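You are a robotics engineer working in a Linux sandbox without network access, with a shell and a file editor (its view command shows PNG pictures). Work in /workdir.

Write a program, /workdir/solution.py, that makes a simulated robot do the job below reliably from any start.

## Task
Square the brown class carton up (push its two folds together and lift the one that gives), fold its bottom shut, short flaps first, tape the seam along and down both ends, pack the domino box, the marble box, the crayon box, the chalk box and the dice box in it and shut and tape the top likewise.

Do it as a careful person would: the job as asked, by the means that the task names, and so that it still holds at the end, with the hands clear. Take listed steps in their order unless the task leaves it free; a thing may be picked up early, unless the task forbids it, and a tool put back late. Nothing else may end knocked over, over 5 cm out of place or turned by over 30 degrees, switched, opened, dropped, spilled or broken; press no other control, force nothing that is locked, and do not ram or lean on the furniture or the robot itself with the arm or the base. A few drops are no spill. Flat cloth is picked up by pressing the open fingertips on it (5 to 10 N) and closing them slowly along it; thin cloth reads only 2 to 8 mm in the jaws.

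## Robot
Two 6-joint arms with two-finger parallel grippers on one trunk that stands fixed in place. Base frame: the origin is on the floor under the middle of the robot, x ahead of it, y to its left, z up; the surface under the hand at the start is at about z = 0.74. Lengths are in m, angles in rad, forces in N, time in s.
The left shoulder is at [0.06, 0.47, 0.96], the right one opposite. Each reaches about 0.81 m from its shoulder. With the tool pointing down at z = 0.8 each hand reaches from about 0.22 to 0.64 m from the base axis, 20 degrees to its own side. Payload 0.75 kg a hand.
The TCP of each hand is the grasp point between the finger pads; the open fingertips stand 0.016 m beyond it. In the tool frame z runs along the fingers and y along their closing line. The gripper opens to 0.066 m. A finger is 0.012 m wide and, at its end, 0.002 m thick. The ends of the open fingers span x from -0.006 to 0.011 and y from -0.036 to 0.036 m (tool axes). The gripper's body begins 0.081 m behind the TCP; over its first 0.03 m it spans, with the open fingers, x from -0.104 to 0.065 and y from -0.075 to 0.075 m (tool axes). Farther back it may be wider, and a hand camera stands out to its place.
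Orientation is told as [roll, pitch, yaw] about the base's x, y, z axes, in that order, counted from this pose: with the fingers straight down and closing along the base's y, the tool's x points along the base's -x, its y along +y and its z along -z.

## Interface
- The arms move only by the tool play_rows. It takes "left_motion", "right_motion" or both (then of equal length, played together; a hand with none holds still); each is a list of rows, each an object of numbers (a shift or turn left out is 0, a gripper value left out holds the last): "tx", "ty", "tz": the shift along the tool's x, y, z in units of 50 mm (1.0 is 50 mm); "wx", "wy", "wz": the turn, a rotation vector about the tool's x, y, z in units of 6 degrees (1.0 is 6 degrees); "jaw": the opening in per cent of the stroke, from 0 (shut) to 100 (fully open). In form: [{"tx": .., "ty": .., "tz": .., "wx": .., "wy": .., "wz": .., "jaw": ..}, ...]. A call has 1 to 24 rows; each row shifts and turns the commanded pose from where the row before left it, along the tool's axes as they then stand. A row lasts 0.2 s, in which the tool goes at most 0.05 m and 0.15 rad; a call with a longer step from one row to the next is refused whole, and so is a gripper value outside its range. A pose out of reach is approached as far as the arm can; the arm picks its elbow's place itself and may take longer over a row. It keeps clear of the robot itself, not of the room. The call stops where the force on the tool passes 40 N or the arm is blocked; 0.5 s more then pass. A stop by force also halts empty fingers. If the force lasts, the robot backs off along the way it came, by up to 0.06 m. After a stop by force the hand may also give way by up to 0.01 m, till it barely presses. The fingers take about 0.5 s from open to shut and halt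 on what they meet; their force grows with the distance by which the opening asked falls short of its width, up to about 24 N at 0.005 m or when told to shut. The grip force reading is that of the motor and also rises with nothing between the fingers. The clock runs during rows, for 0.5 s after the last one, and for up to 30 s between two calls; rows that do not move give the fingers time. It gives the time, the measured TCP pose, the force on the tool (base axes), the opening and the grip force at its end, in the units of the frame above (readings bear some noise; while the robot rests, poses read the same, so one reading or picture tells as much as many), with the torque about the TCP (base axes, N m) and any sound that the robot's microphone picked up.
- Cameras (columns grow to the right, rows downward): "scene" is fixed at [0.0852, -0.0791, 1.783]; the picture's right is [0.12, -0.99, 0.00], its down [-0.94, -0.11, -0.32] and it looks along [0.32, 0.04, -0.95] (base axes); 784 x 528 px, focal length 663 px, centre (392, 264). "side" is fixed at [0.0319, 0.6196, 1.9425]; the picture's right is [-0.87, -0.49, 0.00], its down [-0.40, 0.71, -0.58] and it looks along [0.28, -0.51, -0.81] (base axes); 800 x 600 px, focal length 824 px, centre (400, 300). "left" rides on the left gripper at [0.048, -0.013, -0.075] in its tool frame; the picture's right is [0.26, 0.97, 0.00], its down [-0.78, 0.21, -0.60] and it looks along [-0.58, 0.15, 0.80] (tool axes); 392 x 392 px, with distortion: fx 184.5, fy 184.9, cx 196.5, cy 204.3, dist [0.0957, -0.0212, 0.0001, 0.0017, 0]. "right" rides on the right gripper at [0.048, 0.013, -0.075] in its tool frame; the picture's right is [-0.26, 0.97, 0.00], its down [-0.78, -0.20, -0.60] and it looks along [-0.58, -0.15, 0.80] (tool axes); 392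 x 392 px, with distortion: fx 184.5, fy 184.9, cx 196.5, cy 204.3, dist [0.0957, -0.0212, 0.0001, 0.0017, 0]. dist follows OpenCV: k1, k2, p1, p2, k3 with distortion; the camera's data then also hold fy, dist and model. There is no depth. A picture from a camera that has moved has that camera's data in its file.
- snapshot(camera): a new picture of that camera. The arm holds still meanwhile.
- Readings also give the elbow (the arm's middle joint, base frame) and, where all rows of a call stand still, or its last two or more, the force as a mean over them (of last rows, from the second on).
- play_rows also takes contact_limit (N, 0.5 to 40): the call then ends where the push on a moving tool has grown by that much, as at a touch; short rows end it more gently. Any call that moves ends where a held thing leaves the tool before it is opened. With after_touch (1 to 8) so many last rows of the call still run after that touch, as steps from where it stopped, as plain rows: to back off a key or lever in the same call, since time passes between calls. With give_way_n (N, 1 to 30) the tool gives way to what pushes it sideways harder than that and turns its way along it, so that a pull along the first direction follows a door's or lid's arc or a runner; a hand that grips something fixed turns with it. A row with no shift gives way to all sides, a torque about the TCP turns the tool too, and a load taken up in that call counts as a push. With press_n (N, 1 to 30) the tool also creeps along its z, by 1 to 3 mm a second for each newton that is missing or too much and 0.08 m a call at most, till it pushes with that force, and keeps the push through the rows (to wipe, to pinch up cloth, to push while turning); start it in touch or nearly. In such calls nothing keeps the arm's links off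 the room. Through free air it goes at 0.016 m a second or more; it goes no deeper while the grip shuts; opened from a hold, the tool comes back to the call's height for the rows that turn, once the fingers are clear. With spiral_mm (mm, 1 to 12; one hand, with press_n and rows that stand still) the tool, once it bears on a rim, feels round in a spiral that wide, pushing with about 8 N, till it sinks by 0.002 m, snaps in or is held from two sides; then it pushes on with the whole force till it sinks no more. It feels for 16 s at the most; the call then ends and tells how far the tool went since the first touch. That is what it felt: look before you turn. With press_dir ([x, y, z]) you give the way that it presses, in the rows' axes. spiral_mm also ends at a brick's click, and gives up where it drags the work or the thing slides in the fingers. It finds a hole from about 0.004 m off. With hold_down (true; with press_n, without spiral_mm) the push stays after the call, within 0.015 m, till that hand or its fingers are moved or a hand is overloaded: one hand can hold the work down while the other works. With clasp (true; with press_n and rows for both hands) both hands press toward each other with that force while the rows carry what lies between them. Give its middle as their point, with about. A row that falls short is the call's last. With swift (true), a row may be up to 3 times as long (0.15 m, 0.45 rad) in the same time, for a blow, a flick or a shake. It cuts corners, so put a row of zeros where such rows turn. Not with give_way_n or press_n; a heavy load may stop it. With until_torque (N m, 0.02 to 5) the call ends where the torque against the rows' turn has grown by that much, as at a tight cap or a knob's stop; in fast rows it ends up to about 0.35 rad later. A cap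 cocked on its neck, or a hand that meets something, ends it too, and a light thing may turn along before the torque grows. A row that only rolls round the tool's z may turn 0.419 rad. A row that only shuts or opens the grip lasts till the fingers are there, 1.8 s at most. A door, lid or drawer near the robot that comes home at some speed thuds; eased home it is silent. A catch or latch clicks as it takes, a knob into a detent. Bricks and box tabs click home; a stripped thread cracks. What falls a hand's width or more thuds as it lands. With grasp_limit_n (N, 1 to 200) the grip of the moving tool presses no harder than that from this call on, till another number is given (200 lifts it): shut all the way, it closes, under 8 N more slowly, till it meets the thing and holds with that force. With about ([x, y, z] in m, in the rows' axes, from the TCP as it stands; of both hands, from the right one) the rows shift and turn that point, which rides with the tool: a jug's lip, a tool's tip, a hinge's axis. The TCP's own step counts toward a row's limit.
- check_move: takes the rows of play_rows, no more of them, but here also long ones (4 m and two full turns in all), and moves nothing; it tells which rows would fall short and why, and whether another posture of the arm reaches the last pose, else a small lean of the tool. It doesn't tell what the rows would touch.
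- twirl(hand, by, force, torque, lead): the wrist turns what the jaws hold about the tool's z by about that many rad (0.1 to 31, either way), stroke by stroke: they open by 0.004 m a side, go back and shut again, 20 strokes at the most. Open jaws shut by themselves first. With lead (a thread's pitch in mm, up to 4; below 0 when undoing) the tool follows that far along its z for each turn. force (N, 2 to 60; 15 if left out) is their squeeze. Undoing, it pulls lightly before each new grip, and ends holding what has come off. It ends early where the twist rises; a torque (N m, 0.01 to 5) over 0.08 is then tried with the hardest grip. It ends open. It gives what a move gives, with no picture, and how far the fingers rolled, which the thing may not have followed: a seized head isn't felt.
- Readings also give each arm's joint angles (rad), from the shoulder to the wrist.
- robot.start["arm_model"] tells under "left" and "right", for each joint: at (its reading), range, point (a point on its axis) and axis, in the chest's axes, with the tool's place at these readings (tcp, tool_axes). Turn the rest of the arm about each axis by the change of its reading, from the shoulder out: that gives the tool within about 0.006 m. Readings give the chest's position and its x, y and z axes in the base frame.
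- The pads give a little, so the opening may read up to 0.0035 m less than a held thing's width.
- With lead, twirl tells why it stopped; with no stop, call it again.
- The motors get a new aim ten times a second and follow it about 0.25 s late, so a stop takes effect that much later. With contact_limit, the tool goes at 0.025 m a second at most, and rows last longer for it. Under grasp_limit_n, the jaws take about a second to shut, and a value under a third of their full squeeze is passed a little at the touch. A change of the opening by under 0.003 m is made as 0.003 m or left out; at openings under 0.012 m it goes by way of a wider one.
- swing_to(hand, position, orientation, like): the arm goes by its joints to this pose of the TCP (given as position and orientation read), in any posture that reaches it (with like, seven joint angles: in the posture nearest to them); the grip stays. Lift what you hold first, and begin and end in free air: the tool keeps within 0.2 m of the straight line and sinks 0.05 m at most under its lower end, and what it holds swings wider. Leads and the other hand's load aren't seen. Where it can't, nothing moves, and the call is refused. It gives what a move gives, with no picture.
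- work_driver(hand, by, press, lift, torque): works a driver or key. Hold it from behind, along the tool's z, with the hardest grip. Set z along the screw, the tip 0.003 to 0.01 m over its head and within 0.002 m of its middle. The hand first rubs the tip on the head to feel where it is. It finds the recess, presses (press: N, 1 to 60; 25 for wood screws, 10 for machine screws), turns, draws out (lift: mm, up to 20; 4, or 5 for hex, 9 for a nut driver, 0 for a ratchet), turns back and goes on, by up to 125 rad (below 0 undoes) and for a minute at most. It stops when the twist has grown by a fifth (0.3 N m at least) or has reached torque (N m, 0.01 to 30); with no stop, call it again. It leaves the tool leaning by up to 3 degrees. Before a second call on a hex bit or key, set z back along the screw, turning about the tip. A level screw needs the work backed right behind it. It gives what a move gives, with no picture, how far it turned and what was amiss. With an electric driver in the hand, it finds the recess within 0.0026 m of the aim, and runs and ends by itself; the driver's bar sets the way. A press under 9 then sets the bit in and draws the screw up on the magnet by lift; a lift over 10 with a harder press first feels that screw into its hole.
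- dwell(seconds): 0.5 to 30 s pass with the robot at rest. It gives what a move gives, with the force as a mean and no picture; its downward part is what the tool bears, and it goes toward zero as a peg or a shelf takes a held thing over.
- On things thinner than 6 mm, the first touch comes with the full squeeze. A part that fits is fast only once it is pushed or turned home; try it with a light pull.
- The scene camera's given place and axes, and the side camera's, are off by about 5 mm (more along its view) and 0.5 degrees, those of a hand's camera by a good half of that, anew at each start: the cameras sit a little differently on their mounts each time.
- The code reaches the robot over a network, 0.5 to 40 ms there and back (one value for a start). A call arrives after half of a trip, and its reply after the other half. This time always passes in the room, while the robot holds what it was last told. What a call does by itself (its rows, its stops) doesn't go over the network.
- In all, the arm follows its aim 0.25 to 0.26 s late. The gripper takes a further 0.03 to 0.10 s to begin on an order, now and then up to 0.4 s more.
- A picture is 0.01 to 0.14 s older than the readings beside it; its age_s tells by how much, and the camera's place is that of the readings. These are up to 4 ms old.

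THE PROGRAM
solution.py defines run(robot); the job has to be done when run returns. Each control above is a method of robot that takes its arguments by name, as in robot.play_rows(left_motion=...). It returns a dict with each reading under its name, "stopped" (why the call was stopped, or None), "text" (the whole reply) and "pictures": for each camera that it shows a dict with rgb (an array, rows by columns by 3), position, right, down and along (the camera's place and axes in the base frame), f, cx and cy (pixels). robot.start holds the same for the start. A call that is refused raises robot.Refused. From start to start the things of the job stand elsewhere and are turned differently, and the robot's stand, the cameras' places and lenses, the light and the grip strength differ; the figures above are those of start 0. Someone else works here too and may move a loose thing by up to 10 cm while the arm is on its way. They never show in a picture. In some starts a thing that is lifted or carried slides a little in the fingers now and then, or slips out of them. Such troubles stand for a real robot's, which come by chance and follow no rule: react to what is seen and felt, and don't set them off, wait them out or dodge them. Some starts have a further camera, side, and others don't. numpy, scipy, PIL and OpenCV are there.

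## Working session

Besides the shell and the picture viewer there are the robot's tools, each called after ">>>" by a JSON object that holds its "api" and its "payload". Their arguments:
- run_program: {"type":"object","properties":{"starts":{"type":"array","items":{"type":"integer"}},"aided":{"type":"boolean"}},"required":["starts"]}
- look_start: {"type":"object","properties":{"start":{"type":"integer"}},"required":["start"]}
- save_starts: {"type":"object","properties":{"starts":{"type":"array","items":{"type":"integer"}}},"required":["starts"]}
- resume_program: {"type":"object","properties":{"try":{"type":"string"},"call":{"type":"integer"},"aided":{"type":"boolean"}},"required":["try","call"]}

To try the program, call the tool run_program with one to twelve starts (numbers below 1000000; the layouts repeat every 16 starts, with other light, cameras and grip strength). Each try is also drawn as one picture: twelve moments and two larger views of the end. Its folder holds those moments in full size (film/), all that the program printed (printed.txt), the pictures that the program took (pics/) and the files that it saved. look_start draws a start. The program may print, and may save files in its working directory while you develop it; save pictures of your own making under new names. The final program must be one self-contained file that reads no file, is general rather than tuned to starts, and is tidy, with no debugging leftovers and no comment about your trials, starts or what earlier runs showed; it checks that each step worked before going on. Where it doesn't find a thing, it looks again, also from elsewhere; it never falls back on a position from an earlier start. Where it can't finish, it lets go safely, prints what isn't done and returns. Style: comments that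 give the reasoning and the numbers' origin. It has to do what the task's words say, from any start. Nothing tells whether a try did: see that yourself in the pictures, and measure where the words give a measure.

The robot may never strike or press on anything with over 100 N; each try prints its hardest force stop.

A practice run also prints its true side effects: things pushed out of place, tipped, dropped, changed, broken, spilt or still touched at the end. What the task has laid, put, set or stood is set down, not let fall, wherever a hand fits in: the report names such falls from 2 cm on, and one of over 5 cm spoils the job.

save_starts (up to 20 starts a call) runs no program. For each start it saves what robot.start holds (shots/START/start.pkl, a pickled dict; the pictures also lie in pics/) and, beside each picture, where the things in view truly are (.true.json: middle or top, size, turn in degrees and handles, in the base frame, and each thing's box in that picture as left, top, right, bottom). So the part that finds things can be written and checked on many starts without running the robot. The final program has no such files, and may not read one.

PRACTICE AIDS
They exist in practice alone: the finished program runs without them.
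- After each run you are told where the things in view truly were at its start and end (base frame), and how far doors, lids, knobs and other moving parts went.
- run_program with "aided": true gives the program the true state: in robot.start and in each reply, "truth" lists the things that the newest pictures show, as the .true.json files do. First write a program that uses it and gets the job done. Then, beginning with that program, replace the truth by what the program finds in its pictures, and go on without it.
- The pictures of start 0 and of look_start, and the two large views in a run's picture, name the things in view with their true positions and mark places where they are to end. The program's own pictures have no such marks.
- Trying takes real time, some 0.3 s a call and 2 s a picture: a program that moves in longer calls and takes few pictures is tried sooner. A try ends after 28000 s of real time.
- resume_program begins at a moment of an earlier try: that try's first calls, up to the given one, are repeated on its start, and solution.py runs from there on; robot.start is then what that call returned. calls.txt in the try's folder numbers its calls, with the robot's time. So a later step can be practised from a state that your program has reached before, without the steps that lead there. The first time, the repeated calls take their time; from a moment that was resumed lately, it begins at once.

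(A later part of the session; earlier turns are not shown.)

```bash
cd /workdir; cat src/10_arms.py
```

```text
# ---------------------------------------------------------------- geometry
# Lengths are in m and angles in degrees, except for joints (rad). A pose is (TCP, tool axes as columns).
X, Y, Z = np.eye(3)
HANDS = ('left', 'right')
TABLE = 0.74
TIP = 0.016          # the fingertips stand this far beyond the TCP
STROKE = 0.066       # the widest opening


class Snag(Exception):
    """A step cannot be planned or did not go as planned."""


def sin(deg):
    return np.sin(np.radians(deg))


def cos(deg):
    return np.cos(np.radians(deg))


def unit(v):
    return np.asarray(v, float) / np.linalg.norm(v)


def way(deg):
    """The level direction at this bearing from the base's x."""
    return np.array([cos(deg), sin(deg), 0.0])


def bearing(v):
    return np.degrees(np.arctan2(v[1], v[0]))


def level(v):
    return np.array([v[0], v[1], 0.0])


def near_angle(deg, ref, period=360):
    return ref + (deg - ref + period / 2) % period - period / 2


def turn(axis, deg):
    k = np.cross(np.eye(3), unit(axis))
    return np.eye(3) + sin(deg) * k + (1 - cos(deg)) * k @ k


CUBE = np.array(list(itertools.product((-0.5, 0.5), repeat=3)))
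CIRCLE = np.array([way(deg) for deg in range(0, 360, 30)])


def cuboid(middle, yaw, size):
    return middle + (CUBE * size) @ turn(Z, yaw).T


def lean(toward, deg):
    """The tool's z when the hand's body leans this way from upright."""
    return -Z * cos(deg) - unit(toward) * sin(deg)


def frame(z, x):
    """Tool axes with this z, and x (the hand camera's side) as near to the given way as can be."""
    z = unit(z)
    x = unit(x - z * (z @ x))
    return np.column_stack([x, np.cross(z, x), z])


def tip_at(point, axes, side=0.0):
    """The pose that puts a fingertip, `side` from the middle along the tool's y, at this point."""
    return point - axes[:, 2] * TIP - axes[:, 1] * side, axes


def shifted(pose, by):
    return pose[0] + by, pose[1]


def backed(pose, by):
    return shifted(pose, -by * pose[1][:, 2])


def between(a, b, part):
    twist = Rotation.from_matrix(a[1].T @ b[1]).as_rotvec()
    return a[0] + (b[0] - a[0]) * part, a[1] @ Rotation.from_rotvec(twist * part).as_matrix()


def rows_needed(a, b, step):
    """A row turns by 4 rad for each metre of its step, and stays under the robot's limit of 0.15 rad."""
    angle = np.arccos(np.clip((np.trace(a[1].T @ b[1]) - 1) / 2, -1, 1))
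    return int(max(1, np.ceil(np.linalg.norm(b[0] - a[0]) / step), np.ceil(angle / np.clip(4 * step, 0.05, 0.14))))


# ---------------------------------------------------------------- the arm's kinematics
# Link lengths and joint ranges as robot.start["arm_model"] gives them; the third of the seven joints is fixed.
SHOULDER = {'left': np.array([0.06, 0.47, 0.96]), 'right': np.array([0.06, -0.47, 0.96])}
MIRROR = {'left': -1.0, 'right': 1.0}
ELBOW = np.array([0.06, 0.0, 0.3])
UPPER_ARM, FOREARM, WRIST_TO_TCP = np.linalg.norm(ELBOW), 0.3, 0.2
ELBOW_SET = np.arctan2(ELBOW[0], ELBOW[2])
JOINT_LOW = np.array([-3.054, -1.815, 0.035, -3.054, -1.8326, -3.054])
JOINT_HIGH = np.array([3.054, 1.2217, 3.1067, 3.054, 2.199, 3.054])
TOOL_IN_WRIST = np.array([[0, 0, 1.0], [0, 1, 0], [-1, 0, 0]])
TOOL_DOWN = np.diag([-1.0, 1, -1])


def spin(axis, rad):
    c, s, i, j = np.cos(rad), np.sin(rad), (axis + 1) % 3, (axis + 2) % 3
    m = np.eye(3)
    m[i, i], m[i, j], m[j, i], m[j, j] = c, -s, s, c
    return m


def forward(hand, q):
    s = MIRROR[hand]
    upper = spin(2, s * q[0]) @ spin(1, q[1])
    fore = upper @ spin(1, q[2] - np.pi / 2)
    axes = fore @ spin(0, s * q[3]) @ spin(1, q[4]) @ spin(0, s * q[5]) @ TOOL_IN_WRIST
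    return SHOULDER[hand] + upper @ ELBOW + fore[:, 0] * FOREARM + axes[:, 2] * WRIST_TO_TCP, axes


def inverse(hand, pose, near=None):
    """The joints for a pose, whatever their ranges, or None. Without `near` the wrist is not flipped over."""
    s, d = MIRROR[hand], pose[0] - pose[1][:, 2] * WRIST_TO_TCP - SHOULDER[hand]
    far = np.linalg.norm(d)
    if not 0.05 < far < UPPER_ARM + FOREARM - 0.001:
        return None
    yaw = np.arctan2(d[1], d[0])
    pitch = np.arctan2(np.hypot(d[0], d[1]), d[2]) - ELBOW_SET - np.arccos(
        (UPPER_ARM ** 2 + far ** 2 - FOREARM ** 2) / (2 * UPPER_ARM * far))
    bend = np.pi + ELBOW_SET - np.arccos((UPPER_ARM ** 2 + FOREARM ** 2 - far ** 2) / (2 * UPPER_ARM * FOREARM))
    m = (spin(2, yaw) @ spin(1, pitch + bend - np.pi / 2)).T @ pose[1] @ TOOL_IN_WRIST.T
    both = [np.array([s * yaw, pitch, bend, s * np.arctan2(k * m[1, 0], -k * m[2, 0]),
                      k * np.arccos(np.clip(m[0, 0], -1, 1)), s * np.arctan2(k * m[0, 1], k * m[0, 2])]) for k in (1, -1)]
    if near is None:
        return both[0]
    return min((near_angle(q, near, 2 * np.pi) for q in both), key=lambda q: np.abs(q - near).sum())


def reach(hand, poses):
    """The room (m) that is left to the arm along these poses: to full stretch, to being folded up against its
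    own shoulder and to the joints' ends (0.1 rad counts as 0.02 m). Below zero, it cannot do them."""
    room, q = 1.0, None
    for pose in poses:
        far = np.linalg.norm(pose[0] - pose[1][:, 2] * WRIST_TO_TCP - SHOULDER[hand])
        room = min(room, 0.602 - far, far - 0.145)
        q = inverse(hand, pose, q)
        if q is not None:
            room = min(room, 0.2 * min((q - JOINT_LOW).min(), (JOINT_HIGH - q).min(), abs(q[4]) - 0.25))
    return room


def hand_points(pose, opening):
    """Points on the hull of the gripper: fingers, rail, both cameras and wrist housing (sizes from its data sheet)."""
    w, rail = opening / 2, 0.075
    finger = [(x * back / 0.08, w + 0.002 + 0.45 * back, TIP - back) for back in (0, 0.015, 0.03, 0.045, 0.06, 0.08) for x in (-0.018, 0.018)]
    half = finger + [(0.025, rail, -0.083), (-0.025, rail, -0.083), (0.025, rail, -0.11), (-0.025, rail, -0.11),
                     (0.062, 0.02, -0.072), (0.062, 0.02, -0.11), (-0.06, 0.022, -0.085), (-0.104, 0.022, -0.088),
                     (-0.104, 0.022, -0.125), (0.03, 0.03, -0.16), (-0.03, 0.03, -0.16), (0.03, 0.03, -0.22), (-0.03, 0.03, -0.22)]
    return pose[0] + np.vstack([half, np.multiply(half, (1, -1, 1))]) @ pose[1].T


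class Arms:
    """Moves the two arms. The joints are soft, so each hand has an aim (where the tool is to be) and a bias
    (how far beyond the aim the motors are sent), which grows with what the readings show to be missing.
    All poses are true ones, in which the joints' offsets are allowed for, except for what is read and sent."""

    def __init__(self, robot):
        self.robot, self.reply, self.sounds = robot, robot.start, []
        self.sent, self.aim, self.bias = {}, {}, {}
        self.jaw = {hand: 100 for hand in HANDS}
        self.offsets = {hand: np.zeros(6) for hand in HANDS}
        for hand in HANDS:
            self.sent[hand] = self.read_pose(hand)
            self.yield_up(hand)

    def read_pose(self, hand):
        axes = Rotation.from_euler('xyz', self.reply[hand + '_orientation']).as_matrix() @ TOOL_DOWN
        return np.array(self.reply[hand + '_position']), axes

    def joints(self, hand):
        return np.array(self.reply[hand + '_joint angles'])[[0, 1, 3, 4, 5, 6]] + self.offsets[hand]

    def pose(self, hand):
        return forward(hand, self.joints(hand))

    def force(self, hand):
        return np.array(self.reply[hand + '_contact_force'])

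    def width(self, hand):
        return self.reply[hand + '_grip_width']

    def missing(self, hand):
        return self.aim[hand][0] - self.pose(hand)[0]

    def call(self, name, **arguments):
        try:
            reply = getattr(self.robot, name)(**arguments)
        except self.robot.Refused as refusal:
            raise Snag(str(refusal)) from refusal
        if 'left_position' in reply:
            self.reply = reply
        for line in reply['text'].splitlines():
            if line.startswith('heard:'):
                self.sounds += [word.strip() for word in line[len('heard:'):].split(',')]
        return reply

    def wait(self, seconds):
        self.call('dwell', seconds=seconds)

    def yield_up(self, hand):
        """Aim at where the tool is: the next move takes the load off it."""
        self.aim[hand], self.bias[hand] = self.pose(hand), (np.zeros(3), np.eye(3))

    def command(self, hand, pose):
        """What to send for the pose with the bias on it, or with as much of the bias as the arm can reach."""
        shift, twist = self.bias[hand]
        full = pose[0] + shift, twist @ pose[1]
        for part in (1, 0.75, 0.5, 0.25, 0):
            joints = inverse(hand, between(pose, full, part))
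            if joints is not None:
                return forward(hand, joints - self.offsets[hand])
        raise Snag(f'the {hand} arm does not reach {pose[0].round(2)}')

    def follow(self, paths, jaws=None, step=0.03, **options):
        """Take each hand through its poses (the same number for both), in straight lines of `step` a row."""
        rows, last = {hand: [] for hand in paths}, dict(self.sent)
        for poses in zip(*paths.values()):
            goals = {hand: self.command(hand, pose) for hand, pose in zip(paths, poses)}
            count = max(rows_needed(last[hand], goal, step) for hand, goal in goals.items())
            for hand, goal in goals.items():
                rows[hand] += [between(last[hand], goal, (i + 1) / count) for i in range(count)]
                last[hand] = goal
        for first in range(0, len(next(iter(rows.values()))), 24):
            self.play({hand: rows[hand][first:first + 24] for hand in paths}, jaws or {}, options)
        for hand in paths:
            self.aim[hand] = paths[hand][-1]

    def play(self, rows, jaws, options):
        motions, ends = {}, {}
        for hand, poses in rows.items():
            motion = motions[hand + '_motion'] = []
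            for (p0, r0), (p1, r1) in zip([self.sent[hand]] + poses, poses):
                twist = Rotation.from_matrix(r0.T @ r1).as_rotvec(degrees=True) / 6
                motion.append(dict(zip(('tx', 'ty', 'tz', 'wx', 'wy', 'wz'), map(float, [*r0.T @ (p1 - p0) / 0.05, *twist]))))
            if hand in jaws:
                motion[0]['jaw'] = self.jaw[hand] = float(jaws[hand])
            ends[hand] = poses[-1]
        reply = self.call('play_rows', **motions, **options)
        self.sent.update(ends)
        short = [hand for hand in rows if hand + ' hand out of reach' in reply['text']]
        if reply['stopped'] or short:
            # The robot then counts on from where the tool is; after a stop by force it does so for both hands.
            for hand in HANDS if 'force' in (reply['stopped'] or '') else short or rows:
                self.sent[hand] = self.read_pose(hand)
                self.yield_up(hand)
            raise Snag(reply['stopped'] or f'the {short[0]} arm fell short of its pose')

    def go(self, hand, pose, jaw=None, **options):
        self.follow({hand: [pose]}, None if jaw is None else {hand: jaw}, **options)

    def shift(self, hand, by, **options):
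        self.go(hand, shifted(self.aim[hand], by), **options)

    def grip(self, jaws):
        self.follow({hand: [self.aim[hand]] for hand in jaws}, jaws)

    def let_go(self, jaws):
        """Take the load off first, or the hands would spring away as the fingers open."""
        for hand in jaws:
            self.yield_up(hand)
        self.follow({hand: [self.aim[hand]] for hand in jaws}, step=0.01)
        self.grip(jaws)

    def correct(self, hand, free=None, gain=0.8, limit=0.045):
        """Add what is missing to the bias, but not along `free`, the way in which the hand bears on something."""
        shift, twist = self.bias[hand]
        error = self.missing(hand)
        if free is not None:
            error = error - free * (free @ error)
        shift = shift + gain * error
        off = Rotation.from_matrix(self.aim[hand][1] @ self.pose(hand)[1].T).as_rotvec()
        twist = (Rotation.from_rotvec(gain * off) * Rotation.from_matrix(twist)).as_rotvec()
        self.bias[hand] = (shift * min(1, limit / (np.linalg.norm(shift) + 1e-9)),
                           Rotation.from_rotvec(twist * min(1, 0.12 / (np.linalg.norm(twist) + 1e-9))).as_matrix())
        return np.linalg.norm(error)

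    def settle(self, *hands, tolerance=0.003, rounds=4, free=None, limit=0.045):
        """Creep onto the aim. Returns how far the worse hand still is from it."""
        for done in range(rounds + 1):
            before = dict(self.bias)
            error = max([self.correct(hand, free, limit=limit) for hand in hands])
            if error < tolerance or done == rounds:
                self.bias = before
                return error
            self.follow({hand: [self.aim[hand]] for hand in hands}, step=0.01)

    def track(self, poses_at, values, pieces=1, step=0.012, free=None, limit=0.045):
        """Follow {hand: pose} = poses_at(value) through the values under load, correcting after each piece."""
        for piece in np.array_split(np.asarray(values, float), pieces):
            poses = [poses_at(value) for value in piece]
            self.follow({hand: [p[hand] for p in poses] for hand in poses[0]}, step=step)
            for hand in poses[0]:
                self.correct(hand, free, limit=limit)

    def press(self, hand, newtons, limit=0.055):
        """Send the hand on downward until it reads this force; a stretched arm gives about 2 mm a newton."""
        for _ in range(7):
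            lack = newtons - self.force(hand)[2]
            shift, twist = self.bias[hand]
            if lack < 1 or shift[2] <= -limit:
                return
            self.bias[hand] = shift - Z * min(0.0018 * lack, 0.012), twist
            self.go(hand, self.aim[hand], step=0.006)

    def touch_down(self, *hands):
        """Sink onto what is just below. Friction in the joints is steady on the way, so a rise in force is the touch."""
        self.follow({hand: [shifted(self.aim[hand], -0.006 * Z)] for hand in hands}, step=0.006)
        free = {hand: self.force(hand)[2] for hand in hands}
        for _ in range(12):
            sinking = [hand for hand in hands if self.force(hand)[2] - free[hand] < 3]
            if not sinking:
                return
            self.follow({hand: [shifted(self.aim[hand], -0.003 * Z)] for hand in sinking})
        raise Snag('nothing was felt under the hand')

    def travel(self, goals, jaws=None, step=0.045):
        """Through free air, joint by joint (which keeps to the joints' ranges), never below the straight line."""
        paths = {}
        for hand, goal in goals.items():
            self.bias[hand] = np.zeros(3), np.eye(3)
            start, end = inverse(hand, self.sent[hand], self.joints(hand)), inverse(hand, goal)
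            if end is None:
                raise Snag(f'the {hand} arm does not reach {goal[0].round(2)}')
            paths[hand] = (self.joints(hand) if start is None else start + self.offsets[hand]), end
        count = int(np.ceil(max(np.abs(b - a).max() for a, b in paths.values()) / 0.11)) + 1
        for hand, (start, end) in paths.items():
            paths[hand] = []
            for part in np.arange(1, count + 1) / count:
                pose = forward(hand, start + (end - start) * part)
                raised = shifted(pose, Z * max(0, between(forward(hand, start), goals[hand], part)[0][2] - pose[0][2]))
                paths[hand].append(raised if reach(hand, [raised]) > 0 else pose)
        self.follow(paths, jaws, step)
        self.aim.update(goals)
```

```bash
cd /workdir; grep -h FAILED runs/096*/log.txt | cut -c1-400; cat src/35_tape.py
```

```text
616 FAILED ValueError('matmul: Input operand 1 does not have enough dimensions (has 0, gufunc core with signature (n?,k),(k,m?)->(n?,m?) requires 1)') walls:2157 < fits:2189 < carton_in:1046 < <lambda>:1050 < search:968 < carton:1050 < carry:1860 < slide:1885 < turn_over:1904 < persist:2057 < run:2211
396 FAILED ValueError('matmul: Input operand 1 does not have enough dimensions (has 0, gufunc core with signature (n?,k),(k,m?)->(n?,m?) requires 1)') walls:2157 < fits:2189 < carton_in:1046 < <lambda>:1050 < search:968 < carton:1050 < carry:1860 < slide:1885 < turn_round:1819 < persist:2057 < run:2211
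844 FAILED ValueError('matmul: Input operand 1 does not have enough dimensions (has 0, gufunc core with signature (n?,k),(k,m?)->(n?,m?) requires 1)') walls:2157 < fits:2189 < carton_in:1046 < <lambda>:1050 < search:968 < carton:1050 < carry:1860 < slide:1885 < turn_over:1904 < persist:2057 < run:2211
923 FAILED Snag('the tape does not take on the end') end:1295 < tape_half:1807 < persist:2057 < run:2211
409 FAILED Snag('the right arm fell short of its pose') play:265 < follow:243 < follow:2106 < travel:351 < tour:960 < search:970 < carton:1050 < persist:2066 < run:2211
162 FAILED Snag('stopped in row 2 (left hand): the force on the tool passed its limit at 40 N (the readings are from after the stop); the commanded pose is now the measured one') play:265 < follow:243 < follow:2106 < go:268 < square:1428 < persist:2057 < run:2211


# ---------------------------------------------------------------- taping
@dataclass
class Face:
    """A face of the carton that takes tape, in the carton's (u, n, z). The tilt is one at which the roller alone
    touches it. The tape takes from about 5 N on, and the squeeze is how far the soft arm has to be sent in for that.
    Under that load the arm gives way across the seam by the drift, and the gun rocks so that the roller sinks."""
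    origin: np.ndarray
    along: np.ndarray
    out: np.ndarray
    tilt: float
    squeeze: float
    drift: float
    sink: float = 0.0

    def place(self, along, side, off):
        return self.origin + along * self.along + side * Y + (ROLLER_RADIUS + off) * self.out


TOP, END = Face(np.zeros(3), X, Z, 66, 0.024, 0.008), Face(LENGTH / 2 * X, Z, X, 110, 0.024, -0.007, 0.018)
RIP_EVERY = 0.02       # the reel is heard each time that this much tape has been laid on the seam


class Taper:
    """Rolls tape onto the seam. The roller is 0.2 m from the fingers and so up to 0.03 m from where it is read,
    while the tape takes only within 0.013 m of the seam. So it goes by ear: the reel rips only while tape is laid.
    The roller is never steered under load, for 2 N across it turn the gun in the fingers."""

    def __init__(self, arms, carton):
        self.arms, self.carton = arms, carton
        self.top, self.handle = replace(TOP), arms.width('right')
        self.place, self.tilt = np.array([0.07, 0, 0.1]), self.top.tilt       # where the roller is sent
        self.side = 0.0          # how far beside the seam the roller reads when it is on it
        self.level = 0.02        # and how high it reads when it is on the top
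        self.ripped_at = np.inf  # where along the top the reel was last heard
        self.sag = np.zeros(3)
        arms.travel({'right': holding(gun_pose(carton, self.place, self.tilt))})
        self.move([(np.array([0.07, 0, 0.075]), self.tilt)])
        self.sag = Z * (self.place - self.read())[2]

    def read(self):
        return (held(self.arms.pose('right'))[0] - self.carton.at(0)) @ turn(Z, self.carton.yaw)

    def move(self, stations, step=0.012):
        """Send the roller on straight lines through these (place, tilt)."""
        poses = []
        for place, tilt in stations:
            for part in np.linspace(0, 1, 2 + int(abs(tilt - self.tilt) / 8))[1:]:
                # Beyond the right end the arm is at full stretch; with the gun less steep the hand stays nearer.
                choice = [holding(gun_pose(self.carton, self.place + part * (place - self.place), self.tilt + part * (tilt - self.tilt) - less))
                          for less in range(0, 25, 2)]
                poses.append(next((pose for pose in choice if reach('right', [pose]) > 0.005), choice[0]))
            self.place, self.tilt = place, tilt
        self.arms.follow({'right': poses}, step=step)

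    def fly(self, *stations):
        """Through free air by these (u, z, tilt), reckoned from the top as it was felt."""
        self.move([(np.array([u, self.side, z + self.level]) + self.sag, tilt) for u, z, tilt in stations], step=0.02)

    def rips(self):
        count, self.arms.sounds = self.arms.sounds.count('rip'), []
        return count

    def pried(self):
        """From 7 N or so on, the gun levers the fingers apart, and would next turn in them."""
        return self.arms.width('right') > self.handle + 0.0016

    def press_on(self, face, along, side, hover=0.015):
        """Returns how far beside `side` the roller has come to bear."""
        goal = face.place(along, side - face.drift, hover) + self.level * Z
        self.move([(goal + self.sag, face.tilt)], step=0.02)
        self.rips()
        self.handle = self.arms.width('right')
        for done in range(14):
            error = goal - self.read()
            error -= face.out * (error @ face.out)
            lack = face.squeeze - (self.read() + self.sag - self.place) @ face.out
            if lack < 0.003 or self.pried():
                beside = self.read()[1] - side
                face.drift += 0.6 * beside
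                if face is self.top:
                    self.level = self.read()[2] - ROLLER_RADIUS
                return beside
            # It gets over its place while it is still free.
            free = lack > 0.7 * face.squeeze
            inward = min(lack, 0.014) if done > 2 or np.linalg.norm(error) < 0.004 or not free else 0
            self.move([(self.place + 0.7 * error * free - inward * face.out, face.tilt)])
        raise Snag('the roller does not meet the carton')

    def press_true(self, face, along, side, hover=0.015):
        if abs(self.press_on(face, along, side, hover)) > 0.005:
            self.lift(face)
            self.press_on(face, along, side, hover)

    def lift(self, face):
        self.move([(self.place + (face.squeeze + 0.02) * face.out, face.tilt)])

    def roll(self, face, end, step):
        """Roll toward `end`. Yields where the roller is after each step, and whether it has run off an edge."""
        forth, track = np.sign(end - self.read() @ face.along) * face.along, [self.read()] * 2
        while (end * face.along - track[-1]) @ forth > 0:
            if (self.place - self.sag - track[-1]) @ forth > 0.05:
                raise Snag('the roller is caught')
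            self.move([(self.place + step * forth, face.tilt)])
            track.append(self.read())
            yield track[-1] @ face.along, (track[-3] - track[-1]) @ face.out > 0.007

    def find_seam(self, near):
        """Dab the top in a row across the seam; the seam is in the middle of the dabs that take. The reel rips only
        on a new spot, so the row is staggered."""
        sides, taken = {}, []
        for index in sorted(range(-5, 6), key=abs):
            if not taken or index - 1 in taken or index + 1 in taken:
                spot = max(np.clip(near, 0.0, 0.02) + np.array([-0.008, 0.04]), key=lambda spot: abs(spot + 0.008 - self.ripped_at))
                self.press_on(self.top, spot, self.side + 0.008 * index)
                along, sides[index], _ = self.read()
                if self.rips():
                    taken.append(index)
                    self.ripped_at = along
                note('   dab', spot, index, self.read(), index in taken)
                self.lift(self.top)
        if not taken:
            raise Snag('the tape does not take on the seam')
        self.side = np.mean([sides.get(end + step, sides[end]) for end, out in ((min(taken), -1), (max(taken), 1)) for step in (0, out)])

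    def draw(self, start):
        """Lay tape on the top from `start` to the right edge. Where the reel falls silent the roller has left
        the seam: that is found anew, and the gap is done again."""
        for _ in range(4):
            self.press_true(self.top, start, self.side)
            self.ripped_at = start = self.read()[0]
            whole = True
            for at, off_edge in self.roll(self.top, 0.17, 0.009):
                note('   top', at, self.read(), self.arms.sounds, off_edge, self.arms.force('right'))
                if off_edge:
                    break
                self.ripped_at = at if self.rips() else self.ripped_at
                # There is more way between two rips while the gun leans into the stroke, and at the edge.
                whole = at - self.ripped_at < (2.6 if at > 0.09 or at - start < 0.05 else 1.8) * RIP_EVERY
                if not whole:
                    break
            self.lift(self.top)
            if whole:
                return
            start = max(start, self.ripped_at - 0.015)
            self.find_seam(start)
        raise Snag('the roller keeps leaving the seam')

    def push(self, face, by):
        for _ in range(round(by / 0.003)):
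            if not self.pried():
                face.squeeze += 0.003
                self.move([(self.place - 0.003 * face.out, face.tilt)])

    def bite(self, face, side):
        """Press on a wall, 3 cm under its edge, harder and harder till the tape is heard to take."""
        self.press_true(face, face.sink - 0.03, side, 0.025)
        for _ in range(3):
            note('   bite', side, face.squeeze, self.read(), self.arms.sounds, self.arms.force('right') @ turn(Z, self.carton.yaw), self.arms.width('right') * 10)
            if self.rips():
                return True
            self.push(face, 0.003)
        return self.rips() > 0

    def end(self):
        """Tape the upper 5 cm of the right end. From the lowest spot up, the reel rips twice and again at the edge."""
        side, offsets, more = self.side, [0.013, -0.013, 0.024, -0.024, 0], 0.009
        for attempt in range(7):
            face = replace(END)
            if self.bite(face, side):
                self.push(face, more)       # for the push varies as the arm moves
                for _ in self.roll(face, face.sink + self.level - 0.052 - 0.003 * min(attempt, 3), 0.007):
                    note('   down', self.read(), self.rips())
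                count = 0
                for at, off_edge in self.roll(face, face.sink + self.level + 0.03, 0.004):
                    count += self.rips()
                    note('   end', at, self.read(), count, off_edge, self.arms.force('right') @ turn(Z, self.carton.yaw), self.arms.width('right') * 10)
                    if off_edge or count == 3:
                        break
                if count >= 3:
                    self.lift(face)
                    return
                more, side = min(more + 0.003, 0.012), side + 0.004 * (1, -2, 3)[attempt % 3]
            elif offsets:
                side = self.side + offsets.pop(0)
            # Drawn away so far that the tape is cut, the reel will be heard again at the same spot.
            self.lift(face)
            self.fly((0.16, 0.05, (face.tilt + self.top.tilt) / 2))
        raise Snag('the tape does not take on the end')
```

```bash
cd /workdir; for s in 12 0 2 3 5; do echo "--- $s"; grep -E "####|SNAG|seam|==|fit|slide|bite|FAILED" runs/096_start$s/log.txt | grep -v bite | cut -c1-230 | tail -70; done
```

```text
--- 12
0 #### step 0 look round t=0
41 #### step 1 square the carton up t=84
41 slide B(0.400,-0.163 y-101.0 c0) B(0.455,-0.150 y-90.0 c0) 0.002 0.017
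55 slide B(0.455,-0.149 y-91.8 c0) B(0.455,-0.150 y-90.0 c0) 0.015 0.017
112 fit B(0.461,-0.118 y-91.0 c46) 0.979 0.015
112 #### step 2 stand the carton up t=187
112 fit B(0.461,-0.117 y-91.0 c46) 0.979 0.015
130 fit C(0.404,-0.194 y-55.2 c58 L3 R-2 N-0 F-4) 0.880 0.023
130 #### step 3 pull the carton square t=216
144 fit C(0.408,-0.163 y-46.1 c50 L3 R-2 N-0 F-3) 0.855 0.038
159 fit C(0.400,-0.132 y-46.2 c49 L3 R-3 N-0 F-2) 0.844 0.042
170 == sheared t=282 C(0.367,-0.189 y-27.5 c135 L-4 R-4 N-0 F-3) l miss [-5  2 -2] F [ 8 -6  5] w 0.0029 r miss [ 1 -6  1] F [-4  7  5] w 0.0029
179 == spread t=323 C(0.376,-0.176 y-42.3 c93 L-2 R-2 N-27 F-27) l miss [ 5  4 -3] F [ 3 -4  5] w 0.0029 r miss [-1 -1 -2] F [2 1 2] w 0.0032
188 fit C(0.384,-0.179 y-41.5 c92 L2 R-6 N-13 F-11) 0.970 0.012
188 #### step 4 shut the bottom and tape one half of it t=337
202 == short in t=356 C(0.379,-0.178 y-42.3 c91 L128 R120 N-10 F-11) l miss [9 3 5] F [0 0 4] w 0.0331 r miss [ 2 -2  5] F [0 3 2] w 0.0328
208 fit C(0.386,-0.186 y-43.5 c89 L68 R74 N-13 F-11) 0.978 0.022
222 fit C(0.385,-0.173 y-40.6 c87 L68 R75 N-13 F-10) 0.974 0.022
241 == far in t=450 C(0.379,-0.178 y-41.3 c88 L104 R101 N-10 F58) l miss [-2  0 -2] F [-1  5  4] w 0.0026 r miss [0 2 3] F [-2 -1  2] w 0.0655
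260 fit C(0.383,-0.184 y-38.5 c90 L90 R90 N-13 F90) 0.822 0.022
283 fit C(0.392,-0.171 y-37.5 c90 L90 R90 N90 F90) 0.740 0.027
337 seam 0.016 0.003
500 SNAG shut the bottom and tape one half of it stopped in row 4 (right hand): the arm was blocked; the commanded pose is now the measured one move:1160 < fly:1164 < tape_half:1808
501 == snag t=730 C(0.385,-0.163 y-36.8 c90 L90 R90 N90 F90) l miss [ -1   2 -10] F [0 3 0] w 0.0661 r miss [0 0 0] F [ 1  0 -4] w 0.0209
522 fit C(0.387,-0.168 y-36.4 c90 L90 R90 N90 F90) 0.971 0.029
588 seam 0.016 0.005
655 fit C(0.387,-0.168 y-37.4 c90 L90 R90 N90 F90) 0.966 0.035
655 #### step 5 turn the carton round t=928
675 fit C(0.387,-0.159 y50.2 c90 L90 R90 N90 F90) 0.986 0.014
694 fit C(0.385,-0.171 y132.8 c90 L90 R90 N90 F90) 0.995 0.019
694 #### step 6 tape the other half of the bottom t=996
755 seam 0.004 0.003
824 fit C(0.383,-0.170 y-47.9 c90 L90 R90 N90 F90) 0.993 0.023
824 #### step 7 turn the carton over t=1150
844 fit C(0.390,-0.163 y-121.8 c90 L90 R90 N90 F90) 0.978 0.024
844 FAILED ValueError('matmul: Input operand 1 does not have enough dimensions (has 0, gufunc core with signature (n?,k),(k,m?)->(n?,m?) requires 1)') walls:2157 < fits:2189 < carton_in:1046 < <lambda>:1050 < search:968 < carton:1
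--- 0
0 #### step 0 look round t=0
48 #### step 1 square the carton up t=115
48 slide B(0.394,-0.094 y-76.8 c0) B(0.455,-0.080 y-100.0 c0) 0.010 0.021
64 slide B(0.432,-0.075 y-88.4 c0) B(0.455,-0.080 y-100.0 c0) -0.001 0.021
80 slide B(0.436,-0.075 y-90.5 c0) B(0.455,-0.080 y-100.0 c0) -0.001 0.021
97 slide B(0.439,-0.078 y-92.0 c0) B(0.455,-0.080 y-100.0 c0) -0.001 0.021
164 fit B(0.471,-0.047 y-91.8 c47) 0.988 0.007
164 #### step 2 stand the carton up t=292
164 fit B(0.472,-0.046 y-91.8 c46) 0.988 0.007
186 fit C(0.403,-0.185 y-56.0 c61 L0 R-1 N1 F0) 0.856 0.050
186 #### step 3 pull the carton square t=324
200 fit C(0.403,-0.161 y-46.2 c55 L1 R-1 N2 F-1) 0.788 0.055
212 == sheared t=365 C(0.398,-0.153 y-43.0 c135 L-7 R-5 N3 F-4) l miss [0 0 0] F [ 5 -8 -4] w 0.0027 r miss [ 0 -4  1] F [-5  6  0] w 0.0027
221 == spread t=406 C(0.364,-0.161 y-43.5 c94 L-2 R-1 N-28 F-28) l miss [ 9  6 -1] F [ 1 -5 -1] w 0.0030 r miss [-2 -1 -2] F [3 2 0] w 0.0032
229 fit C(0.373,-0.161 y-41.8 c90 L-1 R-2 N-13 F-12) 0.949 0.020
229 #### step 4 shut the bottom and tape one half of it t=419
241 == short in t=437 C(0.364,-0.161 y-41.7 c89 L125 R114 N-11 F-11) l miss [5 2 4] F [ 1 -2  1] w 0.0331 r miss [ 4 -4  3] F [-3  2  2] w 0.0323
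247 fit C(0.371,-0.165 y-42.6 c88 L74 R74 N-13 F-12) 0.962 0.023
264 == far in t=506 C(0.367,-0.167 y-42.3 c90 L102 R96 N-11 F57) l miss [-1  1 -3] F [0 3 5] w 0.0027 r miss [2 1 4] F [-1  0  3] w 0.0654
285 fit C(0.370,-0.178 y-41.8 c90 L90 R90 N-13 F90) 0.922 0.037
311 fit C(0.385,-0.163 y-41.6 c90 L90 R90 N90 F90) 0.786 0.015
362 seam 0.012 -0.005
431 fit C(0.382,-0.158 y-41.4 c90 L90 R90 N90 F90) 0.989 0.021
431 #### step 5 turn the carton round t=720
448 fit C(0.380,-0.164 y48.4 c90 L90 R90 N90 F90) 0.971 0.027
467 fit C(0.373,-0.163 y133.1 c90 L90 R90 N90 F90) 0.975 0.017
467 #### step 6 tape the other half of the bottom t=785
527 seam 0.012 -0.004
597 fit C(0.373,-0.164 y-47.0 c90 L90 R90 N90 F90) 0.977 0.022
597 #### step 7 turn the carton over t=938
616 fit C(0.388,-0.164 y-120.8 c90 L90 R90 N90 F90) 0.971 0.034
616 FAILED ValueError('matmul: Input operand 1 does not have enough dimensions (has 0, gufunc core with signature (n?,k),(k,m?)->(n?,m?) requires 1)') walls:2157 < fits:2189 < carton_in:1046 < <lambda>:1050 < search:968 < carton:1
--- 2
0 #### step 0 look round t=0
38 #### step 1 square the carton up t=75
38 slide B(0.400,-0.168 y-92.0 c0) B(0.410,-0.140 y-80.0 c0) 0.009 0.013
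93 fit B(0.405,-0.132 y-91.6 c48) 0.980 0.004
93 #### step 2 stand the carton up t=156
93 fit B(0.405,-0.132 y-91.6 c48) 0.980 0.004
111 fit C(0.398,-0.171 y-61.9 c55 L1 R-0 N1 F-6) 0.857 0.072
111 #### step 3 pull the carton square t=200
125 fit C(0.406,-0.147 y-45.6 c50 L1 R-2 N0 F-5) 0.825 0.070
136 == sheared t=240 C(0.378,-0.161 y-42.2 c135 L-2 R-4 N0 F-5) l miss [2 0 0] F [ 4 -5 -2] w 0.0027 r miss [ 2 -5  0] F [-5  5  0] w 0.0027
145 == spread t=282 C(0.366,-0.161 y-42.3 c91 L-2 R-1 N-26 F-28) l miss [ 6  3 -4] F [ 1 -2 -1] w 0.0031 r miss [ 0 -2 -2] F [3 2 3] w 0.0031
154 fit C(0.376,-0.162 y-42.2 c90 L1 R-5 N-11 F-12) 0.971 0.070
154 #### step 4 shut the bottom and tape one half of it t=294
166 == short in t=312 C(0.373,-0.162 y-42.7 c90 L125 R116 N-9 F-11) l miss [5 1 4] F [0 2 2] w 0.0330 r miss [ 1 -2  3] F [-3  1  3] w 0.0330
172 fit C(0.378,-0.167 y-42.8 c89 L68 R73 N-11 F-12) 0.970 0.054
187 SNAG shut the bottom and tape one half of it the left hand has no flap in its fingers pinch:1353 < crease_far_flap:1675 < fold_far_flap:1692 < shut:1736 < tape_half:1800
188 == snag t=376 C(0.368,-0.190 y-30.4 c88 L102 R94 N-9 F-7) l miss [2 3 1] F [ 0 -1 -1] w 0.0000 r miss [-1  0  3] F [0 1 3] w 0.0660
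199 fit C(0.373,-0.194 y-30.8 c88 L66 R73 N-11 F-8) 0.970 0.047
213 fit C(0.374,-0.166 y-41.6 c86 L66 R73 N-11 F-10) 0.970 0.052
230 == far in t=442 C(0.374,-0.168 y-41.7 c88 L101 R97 N-10 F57) l miss [-4 -1 -4] F [1 3 5] w 0.0027 r miss [ 0 -1  1] F [-1 -1  3] w 0.0656
251 fit C(0.371,-0.179 y-37.6 c90 L90 R90 N-11 F90) 0.913 0.019
276 fit C(0.394,-0.156 y-35.9 c90 L90 R90 N90 F90) 0.693 0.025
331 seam 0.019 -0.000
421 SNAG shut the bottom and tape one half of it the tape does not take on the seam find_seam:1229 < draw:1252 < tape_half:1805
422 == snag t=656 C(0.386,-0.171 y-42.2 c90 L90 R90 N90 F90) l miss [  4   3 -11] F [-1  0 13] w 0.0660 r miss [0 0 6] F [-1 -2 -6] w 0.0218
442 fit C(0.385,-0.170 y-43.8 c90 L90 R90 N90 F90) 0.992 0.017
498 seam 0.012 0.002
626 SNAG shut the bottom and tape one half of it the tape does not take on the end end:1295 < tape_half:1807
627 == snag t=877 C(0.383,-0.167 y-43.7 c90 L90 R90 N90 F90) l miss [ -2  -1 -10] F [ 0  0 15] w 0.0660 r miss [-8  2 12] F [ 4  0 -2] w 0.0218
646 fit C(0.383,-0.166 y-44.8 c90 L90 R90 N90 F90) 0.993 0.021
703 seam 0.005 0.001
904 SNAG shut the bottom and tape one half of it the tape does not take on the end end:1295 < tape_half:1807
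905 == snag t=1152 C(0.379,-0.164 y-44.8 c90 L90 R90 N90 F90) l miss [  0   0 -10] F [ 1  0 14] w 0.0660 r miss [-5  5 17] F [ 3  0 -3] w 0.0218
923 FAILED Snag('the tape does not take on the end') end:1295 < tape_half:1807 < persist:2057 < run:2211
--- 3
0 #### step 0 look round t=0
45 #### step 1 square the carton up t=98
45 slide B(0.435,-0.060 y-119.5 c0) B(0.455,-0.010 y-105.0 c0) -0.017 0.024
59 slide B(0.460,-0.020 y-111.6 c0) B(0.455,-0.010 y-105.0 c0) 0.012 0.024
125 fit B(0.467,-0.020 y-105.0 c3) 0.984 0.017
125 SNAG square the carton up the carton has not opened square:1460
126 == snag t=218 B(0.460,-0.019 y-105.0 c3)
128 fit B(0.467,-0.021 y-105.0 c1) 0.990 0.019
128 slide B(0.465,-0.018 y-105.4 c0) B(0.455,-0.010 y-105.0 c0) 0.020 0.024
180 fit B(0.478,0.017 y-104.6 c48) 0.986 0.008
180 #### step 2 stand the carton up t=295
180 fit B(0.478,0.017 y-104.6 c48) 0.986 0.008
200 fit C(0.404,-0.185 y-56.1 c62 L2 R-3 N-1 F0) 0.803 0.016
200 #### step 3 pull the carton square t=326
214 fit C(0.404,-0.160 y-46.4 c56 L2 R-4 N-1 F0) 0.865 0.023
225 == sheared t=366 C(0.398,-0.157 y-43.8 c135 L-10 R-2 N-0 F-1) l miss [-1 -1  5] F [ 4 -6 -2] w 0.0026 r miss [-1 -2  0] F [-4  3  7] w 0.0026
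234 == spread t=407 C(0.365,-0.165 y-42.8 c92 L-2 R-1 N-26 F-27) l miss [8 5 1] F [ 1 -4  0] w 0.0032 r miss [ 1 -1 -2] F [4 3 0] w 0.0032
243 fit C(0.377,-0.164 y-42.0 c90 L1 R-6 N-13 F-9) 0.877 0.019
243 #### step 4 shut the bottom and tape one half of it t=420
255 == short in t=438 C(0.368,-0.161 y-42.5 c90 L124 R119 N-10 F-10) l miss [7 3 5] F [ 0 -1  2] w 0.0325 r miss [ 3 -3  4] F [-2  2  2] w 0.0328
261 fit C(0.376,-0.167 y-43.2 c88 L68 R74 N-13 F-9) 0.960 0.014
279 == far in t=508 C(0.370,-0.169 y-43.2 c89 L103 R100 N-10 F56) l miss [-2  0 -2] F [0 2 3] w 0.0029 r miss [0 2 3] F [0 0 4] w 0.0655
303 fit C(0.356,-0.214 y-32.1 c90 L90 R90 N-15 F90) 0.852 0.008
328 fit C(0.380,-0.235 y31.0 c90 L90 R90 N90 F90) 0.714 0.032
389 SNAG shut the bottom and tape one half of it the roller does not meet the carton press_on:1194 < find_seam:1221 < tape_half:1803
390 == snag t=652 C(0.396,-0.228 y30.8 c89 L108 R117 N53 F24) l miss [-43 -24  30] F [1 1 0] w 0.0658 r miss [ 1  0 -1] F [ 2  0 -1] w 0.0217
404 fit C(0.454,-0.341 y-16.0 c90 L90 R90 N7 F90) 0.827 0.169
409 FAILED Snag('the right arm fell short of its pose') play:265 < follow:243 < follow:2106 < travel:351 < tour:960 < search:970 < carton:1050 < persist:2066 < run:2211
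--- 5
0 #### step 0 look round t=0
42 #### step 1 square the carton up t=95
42 slide B(0.366,-0.255 y-67.5 c0) B(0.440,-0.180 y-80.0 c0) -0.074 0.025
58 slide B(0.431,-0.183 y-76.8 c0) B(0.440,-0.180 y-80.0 c0) 0.019 0.025
94 SNAG square the carton up stopped in row 2 (left hand): the arm was blocked (hand on something outside); the commanded pose is now the measured one square:1448
95 == snag t=160 B(0.439,-0.184 y-76.7 c65) l miss [0 0 0] F [-1  2  4] w 0.0000 r miss [0 0 0] F [ 0 -1  1] w 0.0661
106 fit B(0.425,-0.096 y-98.2 c28) 0.913 0.023
112 SNAG square the carton up stopped in row 1 (left hand): the force on the tool passed its limit at 40 N (the readings are from after the stop); the commanded pose is now the measured one touch_down:332 < square:1425
113 == snag t=185 B(0.427,-0.103 y-98.1 c18) l miss [0 0 0] F [0 0 0] w 0.0000 r miss [0 0 0] F [ 0  0 -1] w 0.0661
123 fit B(0.425,-0.096 y-98.2 c28) 0.912 0.025
131 SNAG square the carton up stopped in row 1 (left hand): the force on the tool passed its limit at 40 N (the readings are from after the stop); the commanded pose is now the measured one touch_down:332 < square:1425
132 == snag t=212 B(0.428,-0.103 y-98.7 c18) l miss [0 0 0] F [ 1 -1  0] w 0.0000 r miss [0 0 0] F [-2  0  7] w 0.0655
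142 fit B(0.425,-0.096 y-98.2 c28) 0.911 0.025
152 SNAG square the carton up stopped in row 2 (left hand): the force on the tool passed its limit at 40 N (the readings are from after the stop); the commanded pose is now the measured one square:1428
153 == snag t=240 B(0.429,-0.104 y-98.7 c18) l miss [0 0 0] F [ 0 -1  0] w 0.0000 r miss [0 0 0] F [ 0 -1  1] w 0.0661
162 FAILED Snag('stopped in row 2 (left hand): the force on the tool passed its limit at 40 N (the readings are from after the stop); the commanded pose is now the measured one') play:265 < follow:243 < follow:2106 < go:268 < squa
```

```bash
cd /workdir; awk '$1>=276 && $1<=640' runs/096_start2/log.txt | grep -v -E "    ~|heard" | cut -c1-150
```

```text
276 fit C(0.394,-0.156 y-35.9 c90 L90 R90 N90 F90) 0.693 0.025
276       truth C(0.389,-0.155 y-36.3 c90 L90 R90 N85 F86) err [ 5. -1.] 0.4
278 gun [  0.407  -0.547 -25.5  ] 0.896
282 gun [  0.409  -0.548 -25.125] 0.919
295    dab 0.012 0 [ 0.018 -0.001  0.015] True
300    dab 0.060 -1 [ 0.062 -0.007  0.014] False
307    dab 0.060 1 [0.067 0.012 0.014] True
312    dab 0.012 2 [0.018 0.012 0.015] True
318    dab 0.060 3 [0.063 0.028 0.014] True
324    dab 0.012 4 [0.02  0.029 0.013] True
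330    dab 0.060 5 [0.066 0.043 0.013] True
331 seam 0.019 -0.000
337    top -0.002 [-0.002  0.014  0.012] [] False [0.1 3.2 6.9]
338    top 0.007 [0.007 0.014 0.012] [] False [-0.8  2.   6.6]
339    top 0.015 [0.015 0.016 0.011] [] False [0.  3.5 4.7]
340    top 0.025 [0.025 0.014 0.01 ] [] False [-0.2  1.5  4.7]
341    top 0.035 [0.035 0.012 0.01 ] [] False [-0.4  0.9  6. ]
342    top 0.043 [0.043 0.013 0.01 ] [] False [-0.4  0.8  3.4]
354    dab 0.040 0 [ 0.044  0.015 -0.026] False
359    dab 0.040 -1 [ 0.042  0.016 -0.026] False
367    dab 0.040 1 [ 0.044  0.028 -0.034] False
372    dab 0.040 -2 [ 0.04   0.006 -0.026] False
381    dab 0.040 2 [ 0.046  0.038 -0.035] False
385    dab 0.040 -3 [ 0.039 -0.007 -0.02 ] False
394    dab 0.040 3 [ 0.046  0.042 -0.034] False
398    dab 0.040 -4 [ 0.039 -0.011 -0.019] False
407    dab 0.040 4 [ 0.044  0.049 -0.034] False
411    dab 0.040 -5 [ 0.038 -0.019 -0.016] False
420    dab 0.040 5 [ 0.045  0.057 -0.034] False
421 SNAG shut the bottom and tape one half of it the tape does not take on the seam find_seam:1229 < draw:1252 < tape_half:1805
422 == snag t=656 C(0.386,-0.171 y-42.2 c90 L90 R90 N90 F90) l miss [  4   3 -11] F [-1  0 13] w 0.0660 r miss [0 0 6] F [-1 -2 -6] w 0.0218
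442 fit C(0.385,-0.170 y-43.8 c90 L90 R90 N90 F90) 0.992 0.017
442 bench C(0.375,-0.165 y-42.0 c90 L0 R0 N0 F0) 0.034
442 room 0.029 0.012
454 gun [  0.412  -0.547 -24.375] 0.885
458 gun [  0.414  -0.548 -24.375] 0.933
470    dab 0.012 0 [0.019 0.001 0.015] True
475    dab 0.060 -1 [ 0.065 -0.007  0.015] False
481    dab 0.060 1 [0.065 0.012 0.015] True
486    dab 0.012 2 [0.016 0.013 0.015] True
491    dab 0.060 3 [0.063 0.024 0.016] True
497    dab 0.012 4 [0.018 0.032 0.015] False
498 seam 0.012 0.002
503    top -0.003 [-0.003  0.011  0.015] ['snap', 'rip'] False [ 0.3  1.7 10.6]
504    top 0.006 [0.006 0.01  0.015] ['rip'] False [0.5 3.6 9.6]
505    top 0.015 [0.015 0.011 0.015] [] False [ 0.1  2.9 10. ]
506    top 0.025 [0.025 0.01  0.015] ['rip'] False [-0.5  2.7  9.1]
507    top 0.032 [0.032 0.011 0.015] [] False [-0.5  2.3 10.3]
508    top 0.042 [0.042 0.011 0.015] ['rip'] False [ 0.1  3.  10.1]
509    top 0.052 [0.052 0.01  0.014] [] False [-0.6  2.4  9.8]
510    top 0.060 [0.06  0.011 0.015] ['rip'] False [-0.5  2.   9.3]
511    top 0.070 [0.07  0.012 0.015] [] False [-0.7  1.5  9.4]
512    top 0.078 [0.078 0.011 0.015] ['rip'] False [-0.5  1.6  9.4]
513    top 0.088 [0.088 0.009 0.014] [] False [-1.1  1.3  9.6]
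514    top 0.097 [0.097 0.009 0.016] [] False [-1.6  1.3  8.7]
515    top 0.106 [0.106 0.008 0.015] ['rip'] False [-0.9  1.4  9.7]
516    top 0.114 [0.114 0.007 0.015] [] False [-2.5  1.2  8.3]
517    top 0.131 [0.131 0.    0.005] [] True [ 0.8 -1.6 -1.6]
526    bite 0.012 0.024 [ 0.13   0.015 -0.012] [] [ 6.22   3.047 -2.7  ] 0.218
527    bite 0.012 0.027 [ 0.128  0.015 -0.011] [] [ 7.222  3.591 -2.7  ] 0.218
528    bite 0.012 0.030 [ 0.127  0.015 -0.012] [] [ 7.784  3.437 -3.1  ] 0.221
538    bite 0.025 0.024 [ 0.13   0.028 -0.011] [] [ 6.792  3.317 -3.6  ] 0.218
539    bite 0.025 0.027 [ 0.129  0.028 -0.012] [] [ 7.021  4.09  -3.7  ] 0.218
540    bite 0.025 0.030 [ 0.128  0.027 -0.012] [] [ 7.721  3.792 -3.3  ] 0.218
550    bite -0.001 0.024 [ 0.13   0.004 -0.01 ] [] [ 6.914  2.466 -2.6  ] 0.218
551    bite -0.001 0.027 [ 0.128  0.003 -0.01 ] [] [ 7.159  3.946 -3.   ] 0.218
552    bite -0.001 0.030 [ 0.127  0.003 -0.011] ['rip'] [ 6.352  2.62  -2.4  ] 0.221
556    down [ 0.12   0.001 -0.017] 0
557    down [ 0.119  0.    -0.025] 0
558    down [ 0.119 -0.    -0.03 ] 1
559    down [ 0.119  0.001 -0.036] 0
560    down [ 0.119  0.    -0.043] 0
561    end -0.043 [ 0.119  0.    -0.043] 0 False [ 4.979  1.306 -4.6  ] 0.228
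562    end -0.042 [ 0.118 -0.001 -0.042] 0 False [ 4.332  0.825 -6.   ] 0.228
563    end -0.037 [ 0.118 -0.    -0.037] 0 False [ 3.764  0.696 -5.9  ] 0.228
564    end -0.033 [ 0.117  0.    -0.033] 0 False [ 3.418  1.057 -6.   ] 0.228
565    end -0.031 [ 0.117 -0.    -0.031] 0 False [ 3.399  0.209 -6.5  ] 0.228
566    end -0.027 [ 0.117 -0.    -0.027] 0 False [ 3.541  0.206 -5.4  ] 0.228
567    end -0.024 [ 0.117 -0.    -0.024] 0 False [ 4.383 -0.096 -5.7  ] 0.228
568    end -0.019 [ 0.116 -0.001 -0.019] 0 False [ 4.967  0.74  -6.   ] 0.228
569    end -0.013 [ 0.116 -0.    -0.013] 0 False [ 4.176  0.121 -5.7  ] 0.228
570    end -0.009 [ 0.116 -0.    -0.009] 0 False [ 3.89  -0.014 -6.3  ] 0.228
571    end -0.004 [ 0.116  0.    -0.004] 0 False [ 3.192  0.425 -5.7  ] 0.228
572    end -0.001 [ 0.117  0.    -0.001] 0 False [ 3.312 -0.567 -5.7  ] 0.228
573    end 0.004 [0.117 0.001 0.004] 0 False [ 3.381 -0.64  -6.1  ] 0.228
574    end 0.009 [0.116 0.    0.009] 0 False [ 3.192  0.425 -6.8  ] 0.228
575    end 0.014 [0.116 0.001 0.014] 0 False [ 2.473 -0.125 -5.1  ] 0.228
576    end 0.022 [0.108 0.004 0.022] 1 True [ 2.419  0.654 -3.3  ] 0.228
585    bite 0.011 0.024 [ 0.13   0.015 -0.011] [] [ 6.238  3.895 -2.2  ] 0.218
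586    bite 0.011 0.027 [ 0.127  0.014 -0.011] [] [ 7.766  2.589 -2.2  ] 0.218
587    bite 0.011 0.030 [ 0.126  0.014 -0.011] [] [ 7.574  3.513 -3.3  ] 0.218
597    bite 0.036 0.024 [ 0.13   0.038 -0.011] ['snap'] [ 6.091  3.616 -3.6  ] 0.218
598    bite 0.036 0.027 [ 0.129  0.039 -0.01 ] [] [ 7.306  4.226 -3.6  ] 0.218
599    bite 0.036 0.030 [ 0.127  0.039 -0.011] [] [ 7.159  3.946 -2.5  ] 0.218
609    bite -0.012 0.024 [ 0.13  -0.008 -0.01 ] [] [ 6.214  2.764 -3.3  ] 0.218
610    bite -0.012 0.027 [ 0.128 -0.009 -0.011] [] [ 6.71   2.824 -2.7  ] 0.218
611    bite -0.012 0.030 [ 0.126 -0.009 -0.011] [] [ 6.767  2.186 -2.9  ] 0.218
621    bite 0.012 0.024 [ 0.131  0.015 -0.01 ] [] [ 5.896  4.398 -2.3  ] 0.218
622    bite 0.012 0.027 [ 0.128  0.015 -0.01 ] [] [ 6.593  3.958 -3.6  ] 0.218
623    bite 0.012 0.030 [ 0.127  0.014 -0.011] [] [ 6.996  2.959 -3.4  ] 0.218
626 SNAG shut the bottom and tape one half of it the tape does not take on the end end:1295 < tape_half:1807
627 == snag t=877 C(0.383,-0.167 y-43.7 c90 L90 R90 N90 F90) l miss [ -2  -1 -10] F [ 0  0 15] w 0.0660 r miss [-8  2 12] F [ 4  0 -2] w 0.0218
```

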